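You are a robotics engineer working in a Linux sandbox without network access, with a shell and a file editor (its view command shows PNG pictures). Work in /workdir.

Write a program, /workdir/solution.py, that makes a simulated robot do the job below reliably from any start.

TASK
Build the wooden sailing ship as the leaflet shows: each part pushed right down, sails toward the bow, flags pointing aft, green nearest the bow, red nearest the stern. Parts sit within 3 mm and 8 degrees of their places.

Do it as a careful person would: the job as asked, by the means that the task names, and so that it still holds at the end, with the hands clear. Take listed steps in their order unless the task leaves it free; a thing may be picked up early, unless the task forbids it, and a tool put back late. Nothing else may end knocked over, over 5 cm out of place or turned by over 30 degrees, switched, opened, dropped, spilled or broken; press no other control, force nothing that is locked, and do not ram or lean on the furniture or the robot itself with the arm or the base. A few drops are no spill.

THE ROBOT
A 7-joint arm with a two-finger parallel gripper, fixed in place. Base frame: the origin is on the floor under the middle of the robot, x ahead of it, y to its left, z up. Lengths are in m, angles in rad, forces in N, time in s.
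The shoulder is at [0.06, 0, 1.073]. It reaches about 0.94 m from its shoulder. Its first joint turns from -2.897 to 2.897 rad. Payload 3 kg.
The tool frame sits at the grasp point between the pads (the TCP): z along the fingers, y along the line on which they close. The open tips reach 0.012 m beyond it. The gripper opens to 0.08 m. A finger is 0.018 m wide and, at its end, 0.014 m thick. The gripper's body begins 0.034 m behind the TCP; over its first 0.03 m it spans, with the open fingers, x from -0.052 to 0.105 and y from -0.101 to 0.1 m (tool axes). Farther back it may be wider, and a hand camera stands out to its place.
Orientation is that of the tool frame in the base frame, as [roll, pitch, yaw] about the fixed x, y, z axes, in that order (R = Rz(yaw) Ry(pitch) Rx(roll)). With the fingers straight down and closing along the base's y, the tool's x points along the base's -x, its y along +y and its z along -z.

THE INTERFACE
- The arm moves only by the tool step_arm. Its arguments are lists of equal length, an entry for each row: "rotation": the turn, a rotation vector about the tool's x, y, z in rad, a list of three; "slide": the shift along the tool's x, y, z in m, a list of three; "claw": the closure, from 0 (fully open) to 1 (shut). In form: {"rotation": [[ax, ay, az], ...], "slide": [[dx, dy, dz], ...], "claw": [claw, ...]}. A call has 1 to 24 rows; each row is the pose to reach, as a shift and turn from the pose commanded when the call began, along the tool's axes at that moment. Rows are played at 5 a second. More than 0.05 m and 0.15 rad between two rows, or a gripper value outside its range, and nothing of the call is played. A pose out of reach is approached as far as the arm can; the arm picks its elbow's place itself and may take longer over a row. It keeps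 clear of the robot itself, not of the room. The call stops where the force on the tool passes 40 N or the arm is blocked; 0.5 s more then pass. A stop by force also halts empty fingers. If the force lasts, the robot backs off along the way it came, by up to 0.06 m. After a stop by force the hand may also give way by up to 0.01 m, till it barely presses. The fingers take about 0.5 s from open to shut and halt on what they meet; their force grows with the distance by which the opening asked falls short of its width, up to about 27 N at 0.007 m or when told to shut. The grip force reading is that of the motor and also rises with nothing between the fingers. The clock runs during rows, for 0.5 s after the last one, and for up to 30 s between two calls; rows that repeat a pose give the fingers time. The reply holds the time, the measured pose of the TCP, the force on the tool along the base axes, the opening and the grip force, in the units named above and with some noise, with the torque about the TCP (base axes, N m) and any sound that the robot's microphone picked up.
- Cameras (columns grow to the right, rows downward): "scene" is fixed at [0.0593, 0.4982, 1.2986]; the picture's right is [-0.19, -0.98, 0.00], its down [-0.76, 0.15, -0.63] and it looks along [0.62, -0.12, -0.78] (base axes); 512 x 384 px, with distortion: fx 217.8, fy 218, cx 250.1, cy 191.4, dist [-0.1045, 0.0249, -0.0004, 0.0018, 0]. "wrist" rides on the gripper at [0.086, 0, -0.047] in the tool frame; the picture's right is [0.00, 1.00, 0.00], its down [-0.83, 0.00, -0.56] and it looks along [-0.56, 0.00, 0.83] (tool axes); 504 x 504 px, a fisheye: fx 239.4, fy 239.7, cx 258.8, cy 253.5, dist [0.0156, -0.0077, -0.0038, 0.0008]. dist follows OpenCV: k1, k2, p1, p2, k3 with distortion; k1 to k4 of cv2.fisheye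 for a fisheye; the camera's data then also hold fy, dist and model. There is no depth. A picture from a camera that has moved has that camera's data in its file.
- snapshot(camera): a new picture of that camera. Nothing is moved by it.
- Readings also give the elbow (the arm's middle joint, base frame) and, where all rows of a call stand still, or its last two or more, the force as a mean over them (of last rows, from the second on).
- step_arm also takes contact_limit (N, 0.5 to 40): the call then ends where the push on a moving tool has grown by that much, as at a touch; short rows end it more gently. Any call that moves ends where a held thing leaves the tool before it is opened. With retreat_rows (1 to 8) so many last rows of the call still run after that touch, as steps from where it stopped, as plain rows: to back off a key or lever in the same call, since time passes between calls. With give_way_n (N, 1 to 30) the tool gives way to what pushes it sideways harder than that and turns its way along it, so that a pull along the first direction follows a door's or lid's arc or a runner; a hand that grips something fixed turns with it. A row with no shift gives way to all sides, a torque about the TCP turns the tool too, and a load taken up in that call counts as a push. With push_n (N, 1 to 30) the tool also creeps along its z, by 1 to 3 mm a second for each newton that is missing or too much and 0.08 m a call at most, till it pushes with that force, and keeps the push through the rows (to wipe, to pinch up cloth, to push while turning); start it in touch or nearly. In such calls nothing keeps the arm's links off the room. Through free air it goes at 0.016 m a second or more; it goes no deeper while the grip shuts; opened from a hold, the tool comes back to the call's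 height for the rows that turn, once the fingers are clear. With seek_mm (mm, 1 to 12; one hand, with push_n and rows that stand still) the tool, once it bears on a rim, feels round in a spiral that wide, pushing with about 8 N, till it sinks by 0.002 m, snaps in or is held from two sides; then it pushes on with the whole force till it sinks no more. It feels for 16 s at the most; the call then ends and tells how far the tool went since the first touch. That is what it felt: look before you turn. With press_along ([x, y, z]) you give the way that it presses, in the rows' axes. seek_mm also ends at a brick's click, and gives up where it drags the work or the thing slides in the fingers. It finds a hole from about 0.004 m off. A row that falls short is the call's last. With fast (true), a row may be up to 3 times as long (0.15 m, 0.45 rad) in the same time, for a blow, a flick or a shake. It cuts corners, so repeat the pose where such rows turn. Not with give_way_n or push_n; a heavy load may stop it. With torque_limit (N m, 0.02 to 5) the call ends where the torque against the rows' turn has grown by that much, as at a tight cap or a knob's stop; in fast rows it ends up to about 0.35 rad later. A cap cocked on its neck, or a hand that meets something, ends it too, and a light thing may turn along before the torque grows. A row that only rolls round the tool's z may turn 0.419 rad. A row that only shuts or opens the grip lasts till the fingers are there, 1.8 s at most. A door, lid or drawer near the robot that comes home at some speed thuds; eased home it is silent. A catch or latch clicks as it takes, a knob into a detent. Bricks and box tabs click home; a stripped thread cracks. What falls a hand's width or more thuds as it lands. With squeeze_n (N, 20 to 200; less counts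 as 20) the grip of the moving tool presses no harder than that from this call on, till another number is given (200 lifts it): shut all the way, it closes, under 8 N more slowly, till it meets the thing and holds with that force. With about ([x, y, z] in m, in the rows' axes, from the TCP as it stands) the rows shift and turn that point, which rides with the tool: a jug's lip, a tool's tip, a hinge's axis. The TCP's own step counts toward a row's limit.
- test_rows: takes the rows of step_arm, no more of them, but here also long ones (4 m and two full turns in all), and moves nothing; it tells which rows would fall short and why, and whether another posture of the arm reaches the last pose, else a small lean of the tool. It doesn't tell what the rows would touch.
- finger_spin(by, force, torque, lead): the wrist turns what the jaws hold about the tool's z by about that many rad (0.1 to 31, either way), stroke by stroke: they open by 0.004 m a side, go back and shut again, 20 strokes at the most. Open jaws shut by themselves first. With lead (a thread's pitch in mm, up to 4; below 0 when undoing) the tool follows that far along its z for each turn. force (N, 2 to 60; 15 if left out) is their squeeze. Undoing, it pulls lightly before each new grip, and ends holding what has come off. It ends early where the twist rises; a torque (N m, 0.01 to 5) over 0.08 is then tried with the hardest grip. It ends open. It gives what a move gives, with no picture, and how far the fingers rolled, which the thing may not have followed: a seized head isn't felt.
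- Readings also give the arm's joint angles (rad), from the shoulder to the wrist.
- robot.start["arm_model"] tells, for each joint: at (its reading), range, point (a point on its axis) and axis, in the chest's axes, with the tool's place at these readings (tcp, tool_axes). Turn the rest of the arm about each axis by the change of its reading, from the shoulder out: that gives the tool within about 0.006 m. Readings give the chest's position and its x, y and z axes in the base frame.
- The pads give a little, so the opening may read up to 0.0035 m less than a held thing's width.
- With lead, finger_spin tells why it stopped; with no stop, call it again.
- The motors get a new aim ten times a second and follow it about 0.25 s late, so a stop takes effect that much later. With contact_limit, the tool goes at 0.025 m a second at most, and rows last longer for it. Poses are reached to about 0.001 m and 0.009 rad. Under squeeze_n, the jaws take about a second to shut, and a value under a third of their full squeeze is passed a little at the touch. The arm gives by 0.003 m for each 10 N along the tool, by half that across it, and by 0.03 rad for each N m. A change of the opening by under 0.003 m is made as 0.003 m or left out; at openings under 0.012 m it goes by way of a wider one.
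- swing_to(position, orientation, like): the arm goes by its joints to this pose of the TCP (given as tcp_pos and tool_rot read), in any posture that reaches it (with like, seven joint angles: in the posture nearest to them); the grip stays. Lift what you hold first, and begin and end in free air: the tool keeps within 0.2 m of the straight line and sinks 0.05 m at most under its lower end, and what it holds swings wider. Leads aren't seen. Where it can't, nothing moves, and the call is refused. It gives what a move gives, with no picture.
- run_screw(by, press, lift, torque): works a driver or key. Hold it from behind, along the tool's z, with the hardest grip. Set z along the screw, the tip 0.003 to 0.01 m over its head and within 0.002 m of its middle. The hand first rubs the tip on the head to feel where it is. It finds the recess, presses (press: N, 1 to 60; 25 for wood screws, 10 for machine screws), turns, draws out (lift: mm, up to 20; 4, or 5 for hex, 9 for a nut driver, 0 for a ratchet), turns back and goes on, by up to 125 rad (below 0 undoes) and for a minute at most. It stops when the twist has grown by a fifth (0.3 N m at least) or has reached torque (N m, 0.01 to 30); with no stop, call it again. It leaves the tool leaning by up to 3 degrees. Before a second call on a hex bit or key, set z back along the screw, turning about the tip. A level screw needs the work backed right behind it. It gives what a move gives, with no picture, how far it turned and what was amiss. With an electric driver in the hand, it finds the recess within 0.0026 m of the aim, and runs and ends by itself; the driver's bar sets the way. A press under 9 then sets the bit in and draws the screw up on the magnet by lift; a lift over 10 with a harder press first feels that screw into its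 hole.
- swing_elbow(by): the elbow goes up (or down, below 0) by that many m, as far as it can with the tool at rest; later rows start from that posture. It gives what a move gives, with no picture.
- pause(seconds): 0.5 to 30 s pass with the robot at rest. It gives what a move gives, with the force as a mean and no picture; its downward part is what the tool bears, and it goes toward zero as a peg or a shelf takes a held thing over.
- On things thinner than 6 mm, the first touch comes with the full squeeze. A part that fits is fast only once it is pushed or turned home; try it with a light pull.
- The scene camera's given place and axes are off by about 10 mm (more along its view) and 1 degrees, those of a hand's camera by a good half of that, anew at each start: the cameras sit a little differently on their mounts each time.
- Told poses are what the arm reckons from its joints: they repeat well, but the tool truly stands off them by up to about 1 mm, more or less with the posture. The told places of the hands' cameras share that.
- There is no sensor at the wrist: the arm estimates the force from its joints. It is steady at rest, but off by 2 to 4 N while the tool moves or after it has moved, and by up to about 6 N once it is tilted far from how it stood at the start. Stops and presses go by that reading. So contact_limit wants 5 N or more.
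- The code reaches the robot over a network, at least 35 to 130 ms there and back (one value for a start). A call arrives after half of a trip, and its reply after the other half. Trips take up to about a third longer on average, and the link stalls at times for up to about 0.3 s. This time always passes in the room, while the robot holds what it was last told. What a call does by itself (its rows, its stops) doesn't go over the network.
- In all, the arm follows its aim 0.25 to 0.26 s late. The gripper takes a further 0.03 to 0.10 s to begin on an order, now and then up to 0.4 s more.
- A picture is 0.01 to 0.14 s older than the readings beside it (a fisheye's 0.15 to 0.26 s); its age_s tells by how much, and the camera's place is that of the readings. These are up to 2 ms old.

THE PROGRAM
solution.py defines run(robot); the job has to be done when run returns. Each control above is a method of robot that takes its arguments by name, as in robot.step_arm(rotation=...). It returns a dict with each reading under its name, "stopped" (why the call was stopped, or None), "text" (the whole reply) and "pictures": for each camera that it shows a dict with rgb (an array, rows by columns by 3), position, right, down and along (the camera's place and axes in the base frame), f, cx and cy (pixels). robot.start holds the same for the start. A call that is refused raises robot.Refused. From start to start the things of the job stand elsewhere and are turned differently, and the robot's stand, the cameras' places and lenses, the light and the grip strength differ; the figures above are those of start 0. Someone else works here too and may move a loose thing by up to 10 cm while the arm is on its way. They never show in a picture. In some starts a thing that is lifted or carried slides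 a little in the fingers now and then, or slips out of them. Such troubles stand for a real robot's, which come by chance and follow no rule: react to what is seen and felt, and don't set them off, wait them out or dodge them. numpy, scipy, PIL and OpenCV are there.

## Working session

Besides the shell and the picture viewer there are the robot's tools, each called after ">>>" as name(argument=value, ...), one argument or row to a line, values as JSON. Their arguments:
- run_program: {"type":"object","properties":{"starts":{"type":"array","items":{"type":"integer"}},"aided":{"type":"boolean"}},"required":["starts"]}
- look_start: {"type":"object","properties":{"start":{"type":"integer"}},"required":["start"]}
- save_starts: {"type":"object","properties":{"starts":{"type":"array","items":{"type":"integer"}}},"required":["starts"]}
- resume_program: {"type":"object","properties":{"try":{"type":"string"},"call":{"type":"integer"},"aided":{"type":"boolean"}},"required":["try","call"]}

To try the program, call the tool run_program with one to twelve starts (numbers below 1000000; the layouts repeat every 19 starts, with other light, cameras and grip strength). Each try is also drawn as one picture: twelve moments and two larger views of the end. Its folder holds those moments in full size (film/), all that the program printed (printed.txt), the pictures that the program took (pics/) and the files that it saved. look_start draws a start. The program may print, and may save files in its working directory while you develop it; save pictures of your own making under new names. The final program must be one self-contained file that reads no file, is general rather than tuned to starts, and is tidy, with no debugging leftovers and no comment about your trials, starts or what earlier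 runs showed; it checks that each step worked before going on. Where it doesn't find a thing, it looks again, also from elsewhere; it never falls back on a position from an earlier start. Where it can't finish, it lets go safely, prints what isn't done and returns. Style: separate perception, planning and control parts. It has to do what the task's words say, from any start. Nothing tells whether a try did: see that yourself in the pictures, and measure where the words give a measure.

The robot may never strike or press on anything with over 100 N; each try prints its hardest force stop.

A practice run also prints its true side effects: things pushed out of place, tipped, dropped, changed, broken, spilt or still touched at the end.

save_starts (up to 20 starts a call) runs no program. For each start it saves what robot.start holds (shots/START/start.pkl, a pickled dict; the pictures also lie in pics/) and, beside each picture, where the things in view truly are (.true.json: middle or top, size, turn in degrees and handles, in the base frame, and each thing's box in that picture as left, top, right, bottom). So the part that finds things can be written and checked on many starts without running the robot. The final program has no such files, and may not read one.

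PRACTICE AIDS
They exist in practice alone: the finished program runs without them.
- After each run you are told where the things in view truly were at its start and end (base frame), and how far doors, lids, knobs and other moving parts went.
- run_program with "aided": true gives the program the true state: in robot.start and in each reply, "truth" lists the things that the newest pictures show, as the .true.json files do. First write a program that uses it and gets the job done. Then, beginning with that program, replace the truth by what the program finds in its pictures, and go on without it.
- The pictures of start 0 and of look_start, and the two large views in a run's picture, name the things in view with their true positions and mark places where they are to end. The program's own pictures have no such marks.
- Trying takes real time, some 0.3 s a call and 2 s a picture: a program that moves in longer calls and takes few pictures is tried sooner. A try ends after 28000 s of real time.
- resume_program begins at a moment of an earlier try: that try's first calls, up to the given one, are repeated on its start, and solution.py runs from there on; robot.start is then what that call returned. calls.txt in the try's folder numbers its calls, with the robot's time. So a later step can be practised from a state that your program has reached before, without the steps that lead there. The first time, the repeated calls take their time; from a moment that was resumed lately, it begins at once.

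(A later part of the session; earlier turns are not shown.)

>>> run_program(
  starts=[190,192,193,194,203,206],
  aided=true,
)

```text
start 190: the program ran to its end; ended at 1984 s after 1303 calls; force stops 0; side effects: none; picture: runs/028_start190/film.png
truly, at the start (base frame, m): ship hull middle [0.642, 0.427, 0.791], turned -41.0 degrees; ship cabin middle [0.364, 0.34, 0.759], turned 2.0 degrees; ship helm middle [0.425, 0.28, 0.759], turned -10.0 degrees; lifeboat middle [0.599, 0.156, 0.748], turned 35.0 degrees; model cannon middle [0.268, 0.394, 0.751], turned 77.0 degrees; model cannon middle [0.716, -0.062, 0.751], turned 5.0 degrees; short mast middle [0.446, 0.719, 0.803], turned -63.0 degrees; large sail middle [0.235, 0.64, 0.784], turned -35.0 degrees; topmast middle [0.475, 0.234, 0.783], turned -21.0 degrees; small sail middle [0.587, 0.169, 0.756], turned 80.0 degrees; red flag middle [0.614, 0.308, 0.758], turned -151.0 degrees; long mast middle [0.424, 0.764, 0.813], turned -63.0 degrees; large sail middle [0.28, 0.609, 0.784], turned -35.0 degrees; topmast middle [0.796, 0.197, 0.783], turned 24.0 degrees; small sail middle [0.716, 0.06, 0.779], turned -45.0 degrees; yellow flag middle [0.428, 0.418, 0.758], turned 174.0 degrees
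truly, at the end (base frame, m): ship hull middle [0.642, 0.427, 0.791], turned -41.0 degrees; ship cabin middle [0.506, 0.544, 0.829], turned -41.0 degrees; ship helm middle [0.515, 0.536, 0.859], turned 140.0 degrees; lifeboat middle [0.587, 0.474, 0.818], turned 139.0 degrees; model cannon middle [0.68, 0.431, 0.821], turned 140.0 degrees; model cannon middle [0.644, 0.388, 0.821], turned -40.0 degrees; short mast middle [0.699, 0.378, 0.851], turned -41.0 degrees; large sail middle [0.235, 0.64, 0.784], turned -35.0 degrees; topmast middle [0.475, 0.234, 0.783], turned -21.0 degrees; small sail middle [0.394, 0.356, 0.748], turned 60.0 degrees; red flag middle [0.614, 0.308, 0.758], turned -151.0 degrees; long mast middle [0.544, 0.675, 0.748], turned -139.0 degrees; large sail middle [0.28, 0.609, 0.784], turned -35.0 degrees; topmast middle [0.796, 0.197, 0.783], turned 24.0 degrees; small sail middle [0.716, 0.06, 0.779], turned -45.0 degrees; yellow flag middle [0.441, 0.439, 0.758], turned 153.0 degrees
Stopped, as a part could not be found or taken.
Not fitted: long mast in the middle, short mast at the stern, large sail at the bow, large sail in the middle, large sail at the stern, topmast at the bow, topmast in the middle, topmast at the stern, small sail at the bow, small sail in the middle, small sail at the stern, green flag, yellow flag, red flag

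start 192: the program ran to its end; ended at 883 s after 549 calls; force stops 0; side effects: none; picture: runs/028_start192/film.png
truly, at the start (base frame, m): ship hull middle [0.427, 0.492, 0.791], turned -45.0 degrees; ship cabin middle [0.19, 0.432, 0.759], turned 163.0 degrees; ship helm middle [0.514, 0.605, 0.759], turned 90.0 degrees; lifeboat middle [0.37, 0.381, 0.748], turned 141.0 degrees; model cannon middle [0.337, 0.305, 0.751], turned -113.0 degrees; model cannon middle [0.451, 0.261, 0.751], turned -170.0 degrees; short mast middle [0.226, 0.766, 0.803], turned -68.0 degrees; large sail middle [0.069, 0.694, 0.784], turned -55.0 degrees; topmast middle [0.659, 0.459, 0.783], turned 115.0 degrees; small sail middle [0.358, 0.196, 0.761], turned 110.0 degrees; red flag middle [0.409, 0.304, 0.758], turned -11.0 degrees; long mast middle [0.207, 0.813, 0.813], turned -68.0 degrees; large sail middle [0.1, 0.649, 0.784], turned -55.0 degrees; topmast middle [0.702, 0.29, 0.783], turned 83.0 degrees; small sail middle [0.517, 0.147, 0.779], turned -34.0 degrees; yellow flag middle [0.208, 0.566, 0.758], turned -90.0 degrees
truly, at the end (base frame, m): ship hull middle [0.427, 0.491, 0.791], turned -45.0 degrees; ship cabin middle [0.301, 0.618, 0.829], turned -45.0 degrees; ship helm middle [0.31, 0.609, 0.859], turned 135.0 degrees; lifeboat middle [0.327, 0.465, 0.748], turned 122.0 degrees; model cannon middle [0.337, 0.305, 0.751], turned -113.0 degrees; model cannon middle [0.451, 0.261, 0.751], turned -170.0 degrees; short mast middle [0.226, 0.766, 0.803], turned -68.0 degrees; large sail middle [0.069, 0.694, 0.784], turned -55.0 degrees; topmast middle [0.659, 0.459, 0.783], turned 115.0 degrees; small sail middle [0.21, 0.469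, 0.748], turned -179.0 degrees; red flag middle [0.409, 0.304, 0.758], turned -11.0 degrees; long mast middle [0.207, 0.813, 0.813], turned -68.0 degrees; large sail middle [0.1, 0.649, 0.784], turned -55.0 degrees; topmast middle [0.702, 0.29, 0.783], turned 83.0 degrees; small sail middle [0.517, 0.147, 0.779], turned -34.0 degrees; yellow flag middle [0.208, 0.566, 0.758], turned -90.0 degrees
Stopped, as a part could not be found or taken.
Not fitted: lifeboat, cannon to starboard, cannon to port, short mast at the bow, long mast in the middle, short mast at the stern, large sail at the bow, large sail in the middle, large sail at the stern, topmast at the bow, topmast in the middle, topmast at the stern, small sail at the bow, small sail in the middle, small sail at the stern, green flag, yellow flag, red flag

start 193: the program ran to its end; ended at 1097 s after 635 calls; force stops 0; side effects: none; picture: runs/028_start193/film.png
truly, at the start (base frame, m): ship hull middle [0.649, 0.155, 0.791], turned -90.0 degrees; ship cabin middle [0.465, 0.342, 0.759], turned 171.0 degrees; ship helm middle [0.438, 0.036, 0.759], turned -22.0 degrees; lifeboat middle [0.569, 0.372, 0.748], turned 81.0 degrees; model cannon middle [0.401, 0.316, 0.751], turned -24.0 degrees; model cannon middle [0.541, 0.16, 0.751], turned 44.0 degrees; short mast middle [0.629, 0.492, 0.803], turned -90.0 degrees; large sail middle [0.468, 0.604, 0.747], turned 83.0 degrees; topmast middle [0.562, 0.227, 0.783], turned -132.0 degrees; small sail middle [0.448, -0.064, 0.748], turned 115.0 degrees; red flag middle [0.463, 0.123, 0.758], turned 145.0 degrees; long mast middle [0.629, 0.542, 0.813], turned -90.0 degrees; large sail middle [0.447, 0.524, 0.757], turned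 -94.0 degrees; topmast middle [0.707, -0.185, 0.783], turned 172.0 degrees; small sail middle [0.509, -0.14, 0.779], turned -93.0 degrees; yellow flag middle [0.515, 0.095, 0.758], turned 144.0 degrees
truly, at the end (base frame, m): ship hull middle [0.648, 0.155, 0.791], turned -91.0 degrees; ship cabin middle [0.65, 0.334, 0.829], turned -90.0 degrees; ship helm middle [0.65, 0.321, 0.859], turned -89.0 degrees; lifeboat middle [0.569, 0.258, 0.748], turned -50.0 degrees; model cannon middle [0.401, 0.316, 0.751], turned -24.0 degrees; model cannon middle [0.541, 0.16, 0.751], turned 44.0 degrees; short mast middle [0.559, 0.545, 0.748], turned 169.0 degrees; large sail middle [0.567, -0.262, 0.747], turned -92.0 degrees; topmast middle [0.562, 0.227, 0.783], turned -132.0 degrees; small sail middle [0.619, -0.204, 0.748], turned 91.0 degrees; red flag middle [0.463, 0.123, 0.758], turned 145.0 degrees; long mast middle [0.549, 0.58, 0.748], turned -7.0 degrees; large sail middle [0.754, -0.128, 0.747], turned -150.0 degrees; topmast middle [0.707, -0.185, 0.783], turned 172.0 degrees; small sail middle [0.509, -0.14, 0.779], turned -93.0 degrees; yellow flag middle [0.515, 0.095, 0.758], turned 144.0 degrees
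Stopped, as a part could not be found or taken.
Not fitted: lifeboat, cannon to starboard, cannon to port, short mast at the bow, long mast in the middle, short mast at the stern, large sail at the bow, large sail in the middle, large sail at the stern, topmast at the bow, topmast in the middle, topmast at the stern, small sail at the bow, small sail in the middle, small sail at the stern, green flag, yellow flag, red flag

start 194: the program ran to its end; ended at 1991 s after 1127 calls; force stops 0; side effects: none; picture: runs/028_start194/film.png
truly, at the start (base frame, m): ship hull middle [0.408, 0.494, 0.791], turned -38.0 degrees; ship cabin middle [0.107, 0.547, 0.759], turned 112.0 degrees; ship helm middle [0.013, 0.544, 0.759], turned 58.0 degrees; lifeboat middle [0.415, 0.322, 0.748], turned 108.0 degrees; model cannon middle [0.301, 0.448, 0.751], turned 124.0 degrees; model cannon middle [0.237, 0.407, 0.751], turned 127.0 degrees; short mast middle [0.152, 0.762, 0.803], turned -57.0 degrees; large sail middle [-0.025, 0.707, 0.784], turned -29.0 degrees; topmast middle [0.542, 0.52, 0.783], turned 25.0 degrees; small sail middle [0.366, 0.239, 0.748], turned 38.0 degrees; red flag middle [0.28, 0.343, 0.758], turned -144.0 degrees; long mast middle [0.125, 0.804, 0.813], turned -57.0 degrees; large sail middle [0.023, 0.679, 0.784], turned -29.0 degrees; topmast middle [0.348, 0.371, 0.783], turned -27.0 degrees; small sail middle [0.51, 0.174, 0.779], turned -44.0 degrees; yellow flag middle [0.176, 0.435, 0.758], turned -123.0 degrees
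truly, at the end (base frame, m): ship hull middle [0.408, 0.494, 0.791], turned -38.0 degrees; ship cabin middle [0.268, 0.605, 0.829], turned -38.0 degrees; ship helm middle [0.277, 0.597, 0.859], turned -38.0 degrees; lifeboat middle [0.351, 0.539, 0.818], turned -38.0 degrees; model cannon middle [0.412, 0.455, 0.821], turned -38.0 degrees; model cannon middle [0.447, 0.499, 0.821], turned 142.0 degrees; short mast middle [0.467, 0.447, 0.851], turned -38.0 degrees; large sail middle [-0.025, 0.706, 0.784], turned -30.0 degrees; topmast middle [0.542, 0.52, 0.783], turned 25.0 degrees; small sail middle [0.688, 0.362, 0.748], turned -150.0 degrees; red flag middle [0.264, 0.316, 0.758], turned 51.0 degrees; long mast middle [0.259, 0.69, 0.748], turned 99.0 degrees; large sail middle [0.164, 0.569, 0.747], turned 31.0 degrees; topmast middle [0.383, 0.427, 0.783], turned -24.0 degrees; small sail middle [0.51, 0.174, 0.779], turned -44.0 degrees; yellow flag middle [0.261, 0.399, 0.758], turned 59.0 degrees
Stopped, as a part could not be found or taken.
Not fitted: long mast in the middle, large sail at the bow, large sail in the middle, large sail at the stern, topmast at the bow, topmast in the middle, topmast at the stern, small sail at the bow, small sail in the middle, small sail at the stern, green flag, yellow flag, red flag

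start 203: the program ran to its end; ended at 2342 s after 1583 calls; force stops 0; side effects: none; picture: runs/028_start203/film.png
truly, at the start (base frame, m): ship hull middle [0.515, 0.455, 0.791], turned 134.0 degrees; ship cabin middle [0.198, 0.437, 0.759], turned 92.0 degrees; ship helm middle [0.382, 0.17, 0.759], turned -39.0 degrees; lifeboat middle [0.187, 0.338, 0.748], turned 124.0 degrees; model cannon middle [0.421, 0.098, 0.751], turned -84.0 degrees; model cannon middle [0.313, 0.357, 0.751], turned -68.0 degrees; short mast middle [0.181, 0.671, 0.803], turned -56.0 degrees; large sail middle [0.053, 0.619, 0.784], turned -41.0 degrees; topmast middle [0.616, 0.224, 0.783], turned -50.0 degrees; small sail middle [0.487, 0.198, 0.748], turned 63.0 degrees; red flag middle [0.375, 0.347, 0.758], turned -90.0 degrees; long mast middle [0.153, 0.712, 0.813], turned -56.0 degrees; large sail middle [0.095, 0.583, 0.784], turned -41.0 degrees; topmast middle [0.519, 0.313, 0.783], turned 106.0 degrees; small sail middle [0.545, 0.105, 0.779], turned -44.0 degrees; yellow flag middle [0.249, 0.36, 0.758], turned -161.0 degrees
truly, at the end (base frame, m): ship hull middle [0.515, 0.455, 0.791], turned 134.0 degrees; ship cabin middle [0.639, 0.327, 0.829], turned 134.0 degrees; ship helm middle [0.631, 0.336, 0.859], turned -45.0 degrees; lifeboat middle [0.566, 0.403, 0.818], turned 134.0 degrees; model cannon middle [0.516, 0.494, 0.821], turned 135.0 degrees; model cannon middle [0.476, 0.455, 0.821], turned -46.0 degrees; short mast middle [0.462, 0.509, 0.851], turned -46.0 degrees; large sail middle [0.053, 0.619, 0.784], turned -41.0 degrees; topmast middle [0.616, 0.224, 0.783], turned -50.0 degrees; small sail middle [0.487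, 0.198, 0.748], turned 63.0 degrees; red flag middle [0.505, 0.384, 0.763], turned 63.0 degrees; long mast middle [0.241, 0.385, 0.748], turned 150.0 degrees; large sail middle [0.095, 0.583, 0.784], turned -41.0 degrees; topmast middle [0.519, 0.313, 0.783], turned 106.0 degrees; small sail middle [0.545, 0.105, 0.779], turned -44.0 degrees; yellow flag middle [0.269, 0.498, 0.749], turned 25.0 degrees
Stopped, as the practice time is over.
Not fitted: long mast in the middle, large sail at the bow, large sail in the middle, large sail at the stern, topmast at the bow, topmast in the middle, topmast at the stern, small sail at the bow, small sail in the middle, small sail at the stern, green flag, yellow flag, red flag

start 206: the program ran to its end; ended at 1733 s after 994 calls; force stops 0; side effects: kit boat on the floor; picture: runs/028_start206/film.png
truly, at the start (base frame, m): ship hull middle [0.628, 0.434, 0.791], turned -37.0 degrees; ship cabin middle [0.476, 0.689, 0.759], turned 78.0 degrees; ship helm middle [0.462, 0.243, 0.759], turned -53.0 degrees; lifeboat middle [0.431, 0.35, 0.748], turned 111.0 degrees; model cannon middle [0.349, 0.396, 0.751], turned -3.0 degrees; model cannon middle [0.317, 0.366, 0.751], turned -125.0 degrees; short mast middle [0.316, 0.698, 0.803], turned -35.0 degrees; large sail middle [0.137, 0.666, 0.784], turned -34.0 degrees; topmast middle [0.495, 0.305, 0.783], turned 49.0 degrees; small sail middle [0.629, 0.24, 0.761], turned -63.0 degrees; red flag middle [0.608, 0.305, 0.758], turned -57.0 degrees; long mast middle [0.275, 0.727, 0.813], turned -35.0 degrees; large sail middle [0.182, 0.635, 0.784], turned -34.0 degrees; topmast middle [0.832, 0.209, 0.783], turned 177.0 degrees; small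 sail middle [0.675, 0.154, 0.779], turned -63.0 degrees; yellow flag middle [0.426, 0.469, 0.758], turned 12.0 degrees
truly, at the end (base frame, m): ship hull middle [0.628, 0.434, 0.791], turned -37.0 degrees; ship cabin middle [0.486, 0.542, 0.829], turned -37.0 degrees; ship helm middle [0.495, 0.534, 0.859], turned -37.0 degrees; lifeboat middle [0.437, 0.184, 0.008], turned 93.0 degrees; model cannon middle [0.349, 0.396, 0.751], turned -3.0 degrees; model cannon middle [0.317, 0.366, 0.751], turned -125.0 degrees; short mast middle [0.316, 0.698, 0.803], turned -35.0 degrees; large sail middle [0.137, 0.666, 0.784], turned -34.0 degrees; topmast middle [0.469, 0.266, 0.75], turned -137.0 degrees; small sail middle [0.347, 0.565, 0.748], turned 60.0 degrees; red flag middle [0.608, 0.305, 0.758], turned -57.0 degrees; long mast middle [0.275, 0.727, 0.813], turned -35.0 degrees; large sail middle [0.182, 0.635, 0.784], turned -34.0 degrees; topmast middle [0.832, 0.209, 0.783], turned 177.0 degrees; small sail middle [0.697, 0.135, 0.779], turned -69.0 degrees; yellow flag middle [0.426, 0.469, 0.758], turned 12.0 degrees
Stopped, as a part could not be found or taken.
Not fitted: lifeboat, cannon to starboard, cannon to port, short mast at the bow, long mast in the middle, short mast at the stern, large sail at the bow, large sail in the middle, large sail at the stern, topmast at the bow, topmast in the middle, topmast at the stern, small sail at the bow, small sail in the middle, small sail at the stern, green flag, yellow flag, red flag
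```

```bash
cd /workdir; ls runs | tail -20; cat dev/m_drop.py; wc -l src/*.py; cat dev/lg.py
```

```text
026_start155
026_start156
026_start164
026_start167
026_start169
027_start171
027_start176
027_start177
027_start179
027_start181
027_start182
027_start184
027_start185
027_start189
028_start190
028_start192
028_start193
028_start194
028_start203
028_start206


DROP_RNG = np.random.default_rng(os.getpid())
DROPPED = collections.Counter()
DROP_PLAN = {BOAT: 1, HELM: 1, CANNON: 1, SHORT_MAST: 1, LONG_MAST: 1, TOPMAST: 2, FLAGS[0]: 1, FLAGS[2]: 1}
plain_take = Builder.take


def dropping_take(self, thing, stance, views):
    plain_take(self, thing, stance, views)
    if thing.pose[2, 2] > 0.98 and DROPPED[thing.kind] < DROP_PLAN.get(thing.kind, 0):
        DROPPED[thing.kind] += 1
        arm = self.arm
        goal = arm.tool.copy()
        share = DROP_RNG.uniform(0.1, 0.6)
        goal[:2, 3] += share * (self.scene.hull.middle - goal[:3, 3])[:2]
        goal[2, 3] += DROP_RNG.uniform(0.0, 0.06)
        goal[:3, :3] = turn(DROP_RNG.normal(0, 0.2, 3) * (1, 1, 0)) @ goal[:3, :3]
        self.scout.travel(goal)
        log("DROP", thing.kind.name, show(arm.tool))
        arm.open(0.05)
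        arm.play([arm.aim] * 3)
        raise Trouble("dropped for practice")


Builder.take = dropping_take
   100 src/a_geom.py
   130 src/b2_parts.py
   104 src/b3_kinds.py
   183 src/b_shape.py
   134 src/c_cam.py
   107 src/d_fit.py
   128 src/e2_room.py
   117 src/e3_track.py
   291 src/e_find.py
    94 src/f_kin.py
   253 src/g_grasp.py
   250 src/h_plan.py
   197 src/i_moves.py
   142 src/j_arm.py
   253 src/k_look.py
   340 src/l_job.py
  2823 total
import sys,glob,re
"usage: lg.py RUN [START [c0 c1]]: unusual events (all lines between calls c0 and c1)"
run=int(sys.argv[1]); start=sys.argv[2] if len(sys.argv)>2 else '*'
def short(l):
    l=re.sub(r'^ *\d+ c(\d+) p(\d+) +',r'\1/\2 ',l); l=l.replace('-0.0','0').replace('0.0 ','0 ').replace('0.0|','0|').replace('0.0]','0]')
    return re.sub(' +',' ',l).replace(' at the ',' ').replace(' in the ',' ').replace('small sail','ss').replace('large sail','ls')[:190]
for d in sorted(glob.glob(f'/workdir/runs/{run:03d}_start{start}')):
    L=open(d+'/log.txt').read().split('\n'); print('==',d.split('/')[-1],[short(l) for l in L if 'checkpoint' in l][-1:], open(d+'/printed.txt').read()[-90:].replace('\n',' ') if glob.glob(d+'/printed.txt') else '')
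    move=None
    for l in L:
        m=re.match(r' *\d+ c(\d+) p(\d+) +(\S+) ?(.*)',l)
        if not m:
            if 'Error' in l: print(l[:200])
            continue
        c,w,r=int(m[1]),m[3],m[4]
        if w=='checkpoint': continue
        if len(sys.argv)>3:
            if int(sys.argv[3])<=c<=int(sys.argv[4]): print(short(l))
            continue
        if w=='MOVE': move=l; continue
        f=[float(x) for x in re.findall(r'(?<![\d.])0\.\d\d(?!\d)',r)[:1]]
        odd=w in('TROUBLE','BLOCKED','TOUCH','UNSEAT','miss','tipped','STOP','SLID','SHORT','SAYS','search','audit') or (w=='found' and (c>70 or 'lacking []' not in r)) or (w=='hull' and 'again' in r)
        odd|=w in('seen','held','laid','base','sits','pinch') and bool(f) and f[0]<{'sits':.3,'base':.3}.get(w,.45)
        if w=='press':
            s=float(r.split()[2]); odd=s>2.2 or s<-3
        if odd:
            if move: print(short(move)); move=None
            print('  ',short(l))
```

```bash
cd /workdir; cat src/l_job.py
```

```text
# =============================================================================
# Control: the job
# =============================================================================

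class Builder:
    ABOVE = 35 * MM  # how far over a part the hand has a last look
    MISSES = np.array([(0, 0), (0, 0), (1, 0), (-1, 0), (2, 0), (-2, 0), (0, 1), (0, -1)]) * 1.2 * MM

    def __init__(self, robot):
        self.arm, self.scene, kin = Arm(robot), Scene(), Kinematics(robot.start)
        self.scout, self.planner = Scout(self.arm, kin, self.scene), Planner(kin, self.scene)
        self.prepared, self.uncovered, self.hunts = set(), [], 0

    def empty_seats(self):
        """The empty seats of the leaflet's first step that is not done."""
        return next(filter(None, ([seat for seat in seats if seat not in self.scene.seated] for seats in STEPS)), [])

    def build(self):
        scout = self.scout
        if not resume(self):  #DBG
          scout.survey()
        for _ in range(110):
            try:
                checkpoint(self)  #DBG
                if scout.hold:
                    self.lay_down()
                elif scout.suspects:
                    scout.search_suspects()
                elif self.empty_seats():
                    self.advance(self.empty_seats())
                elif self.inspect():
                    return
            except Trouble as trouble:
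                log("TROUBLE", trouble)  #DBG
                self.recover()
        raise Stuck("too much went wrong")

    def advance(self, seats):
        """Makes one move toward filling the seats."""
        self.scene.caution = 1.0
        move = NO_MOVE if seats[0] in self.prepared else self.planner.precaution(seats)
        if not move.thing:
            self.prepared.update(seats)
            move = self.planner.move_toward(seats)
        if move.thing:
            self.make(move)
        else:
            self.hunt(seats)

    def hunt(self, seats):
        """Looks for a part that is lacking or was seen wrongly: where it seemed to be, under a fallen sail, and all over the bench."""
        scene, scout = self.scene, self.scout
        self.hunts += 1
        if self.hunts > 8:
            raise Stuck("a part could not be found or taken")
        scene.doubted = [thing for thing in scene.loose if any(thing.kind is seat.kind for seat in seats)]
        fallen = [thing for thing in scene.loose if thing.kind in SAILS and thing.pose[2, 2] < 0.98 and thing not in self.uncovered]
        move = self.planner.next_move([(thing, None) for thing in fallen]) if fallen and self.hunts > 1 else NO_MOVE
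        if move.thing:
            scout.suspects.append(move.thing.middle)
            self.make(move)
        elif scene.doubted and self.hunts % 3 == 1:
            for thing in scene.doubted:
                scout.lose(thing)
        else:
            scene.failures.clear()
            scout.search_everywhere()

    def inspect(self):
        """Looks the finished ship over; tells whether all its parts are in their places."""
        views = self.scout.around(self.scene.hull.middle, 0.3)
        self.scout.follow_ship(views)
        self.scout.audit_seats(views)
        return not self.empty_seats()

    def recover(self):
        arm, scout = self.arm, self.scout
        if scout.hold and not arm.loaded:
            scout.hold = None
            scout.suspects.append(arm.tool[:3, 3])

    def leave(self):
        """Puts down what the hand still holds and takes the hand away."""
        with contextlib.suppress(Trouble, Stuck):
            if self.scout.hold:
                self.lay_down()
        with contextlib.suppress(Trouble):
            self.scout.travel(self.scout.camera_at(0.42 * level(heading(self.arm.tool[:3, 3])) + 1.13 * EZ, heading(self.arm.tool[:3, 3]), 68 * DEG))

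    def make(self, move):
        log("MOVE", desc(move.thing), "->", move.seat and move.seat.name, "direct" if move.direct else "", "%.1f" % move.cost, "w%.0f tilt %.0f" % (move.stance.width / MM, np.arccos(min(1, -move.stance.tool[2, 2])) / DEG))  #DBG
        with self.attempt(move.stance):
            stance, views = self.approach(move)
            if stance is None:
                return
            if stance.width == 0:
                return self.tip(move.thing, stance)
            self.take(move.thing, stance, views)
        if not move.seat:
            self.scene.cleared.append(move.thing.middle)
        hold = self.scout.hold
        for _ in range(4):
            stance = move.seat and hold.square and self.planner.seat_site(move.seat, hold.grasp).stance(0)
            if not stance or not (move.direct or stance.cost < MOVE_COST):
                break
            with self.attempt(stance):
                if self.insert(move.seat, stance):
                    return
        self.lay_down(move.seat)

    @contextlib.contextmanager
    def attempt(self, stance):
        """Notes the stance if things go wrong in it, so that another is chosen next time."""
        try:
            yield
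        except Trouble:
            self.scene.failures.append(stance.tool)
            raise

    def approach(self, move):
        """Looks at the part from above. Returns the stance for it as it truly lies, None if the move is off, and the views."""
        thing, scout = move.thing, self.scout
        self.arm.set_opening(self.arm.FULL_OPENING)
        views = scout.both_sides(shifted(move.stance.tool, move.stance.way + 2 * self.ABOVE * EZ))
        if not views:
            raise Trouble("the part is out of reach")
        seen = refitted(thing, views, self.scene.things, scout.rng)
        log("  seen %.2f" % seen.merit, show(inverse(thing.pose) @ seen.pose), off_truth(seen))  #DBG
        if seen.merit < 0.3:
            scout.lose(thing)
            return None, views
        before, thing.pose = thing.pose, squared(thing.kind, seen.pose)
        apart, angle = gap(before, thing.pose)
        if not scout.audit(views, thing.middle) or apart > 6 * MM or angle > 12 * DEG:
            return None, views
        stance = self.planner.pick_site(thing, grasps=move.stance.grasp).stance(0)
        return (stance if stance and stance.cost < move.stance.cost + 1.5 else None), views

    def come_down(self, stance, goal):
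        """Brings the hand over a pose near the stance, and down to it."""
        arm, kin = self.arm, self.scout.kin
        if not self.scout.travel(goal):
            raise Trouble("the place is out of reach")
        if self.scene.obstacles().link_room(kin.links(kin.solve([stance.tool], arm.joints, steps=8)[0]))[0] < -0.1:
            raise Trouble("the arm would touch something")
        if not arm.loaded:
            arm.set_opening(stance.width and stance.width + 2 * PAD_GAP)
        arm.creep(goal)

    def way_out(self, stance):
        return stance.way if stance.way.any() else self.ABOVE * EZ

    def withdraw(self, stance):
        self.arm.move(shifted(self.arm.tool, self.way_out(stance)), self.arm.GENTLE)

    def look_again(self, thing, views):
        """Adds a view of the part to the others and refines its pose; tells whether it is still there."""
        scout = self.scout
        views.append(self.arm.look())
        if scout.clear_views(thing, views[-1:], 0.5) and scout.sighting(thing, views[-1:]).merit < 0.15:
            scout.lose(thing)
            return False
        seen = refitted(thing, views, self.scene.things)
        log("  again %.2f" % seen.merit, show(inverse(thing.pose) @ seen.pose))  #DBG
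        if gap(seen.pose, thing.pose)[0] < 3 * MM:
            thing.pose = squared(thing.kind, seen.pose)
        return True

    def take(self, thing, stance, views):
        arm, scene, scout = self.arm, self.scene, self.scout
        self.come_down(stance, shifted(stance.tool, self.way_out(stance)))
        if not self.look_again(thing, views):
            raise Trouble("the part is gone")
        goal = thing.pose @ stance.grasp.poses[0]
        arrived = arm.feel([goal], 8) or gap(arm.tool, goal)[0] < 2 * MM
        if arrived:
            arm.move(goal)
            arrived = self.look_again(thing, views)
        if arrived:
            arm.shut()
        if not arrived or arm.empty:
            log("  miss", arrived, arm.opening, show(inverse(goal) @ arm.tool), arm.joints)  #DBG
            arm.open(stance.width + 2 * PAD_GAP)
            self.withdraw(stance)
            raise Trouble("the fingers missed the part")
        scene.remove(thing)
        scout.hold, arm.loaded = Hold(thing, views[-1]), True
        scout.hold.pinch(arm.look(), scene.things)
        arm.move(shifted(arm.tool, 0.02 * EZ), arm.SLOW)
        arm.move(shifted(arm.tool, 0.02 * EZ), arm.GENTLE)
        view = arm.look()
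        if abs(arm.opening - scout.hold.opening) > MM:
            scout.hold.pinch(view, scene.things)
        scout.hold.follow(view)
        log("  held %.2f" % scout.hold.merits[-1], "square" if scout.hold.square else "askew", show(scout.hold.at @ stance.grasp.poses[0]), off_truth(scout.hold.body(arm.tool)))  #DBG

    def tip(self, sail, stance):
        """Tips over a sail that stands on its back, with the shut fingers."""
        fallen, paths = tipping_push(sail)
        path = min(paths, key=lambda path: gap(path[0], stance.tool)[1])
        self.come_down(stance, path[0])
        self.arm.feel(path[1:], 9)
        log("  tipped", show(inverse(path[-1]) @ self.arm.tool), self.arm.reply["force"])  #DBG
        self.scene.failures.append(stance.tool)
        self.withdraw(stance)
        sail.pose = fallen
        self.confirm(sail)

    def confirm(self, thing):
        """Looks whether a part has come to rest where it should."""
        scout = self.scout
        views = scout.both_sides(shifted(self.arm.tool, self.ABOVE * EZ))
        seen = refitted(thing, views, self.scene.things, scout.rng)
        log("  laid", desc(seen), "%.2f" % seen.merit, show(inverse(thing.pose) @ seen.pose), off_truth(seen))  #DBG
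        if seen.merit < 0.5:
            scout.lose(thing)
        else:
            thing.pose = squared(thing.kind, seen.pose)

    def lay_down(self, seat=None):
        arm, scene, scout = self.arm, self.scene, self.scout
        hold = scout.hold
        scene.detours[hold.kind] += 1
        for last_try in (False, False, True):
            stance, rest = self.planner.lay_down(hold.kind, hold.grasp, seat)
            if stance is None:
                raise Stuck("there is no room to put a part down")
            scout.travel(shifted(stance.tool, self.ABOVE * EZ))
            if not scout.audit([scout.look()], rest[:3, 3]):
                scout.search_suspects()
            elif last_try or self.as_planned(stance):
                break
        with self.attempt(stance):
            self.come_down(stance, shifted(stance.tool, 0.015 * EZ))
        if by_flap(hold.kind, stance.grasp)[0]:
            self.roll_over(stance)
        else:
            arm.feel([shifted(stance.tool, -0.5 * MM * EZ)], 5)
            self.let_go(stance)
        thing = Thing(hold.kind, rest)
        scene.add([thing])
        self.uncovered.append(thing)
        self.confirm(thing)

    def as_planned(self, stance):
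        """Whether the part is still held as it was when the stance was planned."""
        apart, angle = gap(stance.grasp.poses[0], inverse(self.scout.hold.at))
        return apart < 1.5 * MM and angle < 3 * DEG

    def let_go(self, stance):
        self.arm.open(stance.width + 2 * PAD_GAP)
        self.scout.hold = None
        self.withdraw(stance)

    def roll_over(self, stance):
        """Sets a sail on the edge of its hub, and leads it over into its leaning rest."""
        arm, path = self.arm, rolling_path(stance.grasp)
        arm.feel([shifted(stance.tool, -1.5 * MM * EZ)], 5)
        log("  rolling", show(inverse(stance.tool) @ arm.tool), arm.reply["force"], "tilt %.0f" % (np.arccos(-arm.tool[2, 2]) / DEG), off_truth(self.scout.hold.body(arm.tool)))  #DBG
        for at, width in zip(path.poses[1:], path.widths[1:]):
            arm.open(width)
            arm.move(stance.part @ at, arm.SLOW)
            if DEV.get("film"): arm.look(); log("  roll", [(t["tilt"], t["centre"]) for t in DEV["truth"] if "sail" in t["name"] and np.linalg.norm(t["centre"] - stance.part[:3, 3]) < 0.08], arm.reply["force"] if "force" in arm.reply else "")  #DBG
        self.scout.hold = None
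        self.withdraw(stance)

    def seat_goal(self, seat, place, views):
        """The tool's pose with the held part right down at its place in the hull's frame, going by what the seat is on."""
        scene = self.scene
        base = scene.seated.get(seat.base, scene.hull)
        seen = Thing(base.kind, base.pose)
        spread = (1.5 * MM, 1.5 * MM, MM, 0.005, 0.005, 0.005) if seat.base else (MM, MM, 0.5 * MM, 0.001, 0.001, 0.01)
        support = fit(seen, views, neighbours(base, self.scout.screens(views[-1], base)), (4, 3, 2), spread)
        log("  base %.2f" % support, show(inverse(base.pose) @ seen.pose), "held %.2f" % self.scout.hold.merits[-1], off_truth(self.scout.hold.body(self.arm.tool)))  #DBG
        return (seen.pose @ inverse(base.pose) if support > 0.25 else np.eye(4)) @ scene.hull.pose @ place @ inverse(self.scout.hold.at)

    def insert(self, seat, stance):
        """Puts the held part into the seat. Returns False if things have changed so that it needs another stance."""
        arm, scene, scout = self.arm, self.scene, self.scout
        place = min(seat.poses, key=lambda T: gap(scene.hull.pose @ T, stance.part)[1])
        views = scout.both_sides(shifted(stance.tool, (seat.depth + self.ABOVE) * EZ))
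        if not views or not scout.follow_ship(views) or not self.as_planned(stance):
            return False
        goal = self.seat_goal(seat, place, views)
        if max(scout.hold.merits[-3:]) < 0.35:
            raise Trouble("it is not clear how the part is held")
        self.come_down(stance, shifted(goal, (seat.depth + 0.009) * EZ))
        sideways = unit(stance.tool[:3, 1] * (1, 1, 0))
        for miss in self.MISSES:
            view = scout.look()
            if not self.as_planned(stance):
                return False
            goal = self.seat_goal(seat, place, views + [view])
            if self.press(shifted(goal, miss[0] * np.cross(sideways, EZ) + miss[1] * sideways), seat.depth):
                break
            arm.move(shifted(goal, (seat.depth + 0.012) * EZ), arm.GENTLE)
        else:
            raise Trouble("the part does not go in")
        part = Thing(seat.kind, scene.hull.pose @ place)
        scene.fill(seat, part)
        self.hunts = 0
        self.let_go(stance)
        views = scout.both_sides(shifted(arm.tool, self.ABOVE * EZ))
        log("  SEATED", seat.name)  #DBG
        if views and scout.follow_ship(views) and not scout.sits(part, views):
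            scout.suspects.append(part.middle)
        return True

    def press(self, goal, depth):
        """Lowers the part, and once it has entered pushes it right down; tells whether it went there."""
        arm, aim = self.arm, self.arm.corrected(goal)
        for height, gain in ((6.5, 0.8), (4.5, 0.5), (2.5, 0.33)):
            arm.follow([shifted(aim, (depth + height * MM) * EZ)], arm.STEADY)
            aim = between(aim, arm.corrected(goal), gain)
            DEV["hover"] = DEV.get("hover", []) + [((arm.tool @ self.scout.hold.at - goal @ self.scout.hold.at)[:2, 3] / MM).round(1)]  #DBG
        for force in (6, 14):
            arm.play(arm.rows([shifted(aim, -(2 + force / 2) * MM * EZ)], arm.SLOW), contact_limit=force)
            aim, short = arm.corrected(goal), arm.tool[2, 3] - goal[2, 3]
            log("  press", force, "short %.1f" % (short / MM), *DEV.pop("hover", []), ((arm.tool @ self.scout.hold.at - goal @ self.scout.hold.at)[:2, 3] / MM).round(1), arm.reply["force"])  #DBG
            if short < -(1 + force / 2) * MM:
                raise Trouble("the part has passed its seat")
            if short > depth - 0.6 * MM:
                break
        arm.ease_off()
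        return short < 3 * MM


def run(robot):
    builder = Builder(robot)
    try:
        builder.build()
    except Stuck as reason:
        print(f"Stopped, as {reason}.")
    finally:  #DBG
        checkpoint(builder)  #DBG
    builder.leave()
    undone = [seat.name for seats in STEPS for seat in seats if seat not in builder.scene.seated]
    print("Not fitted: " + ", ".join(undone) if undone else "The ship is built.")
```

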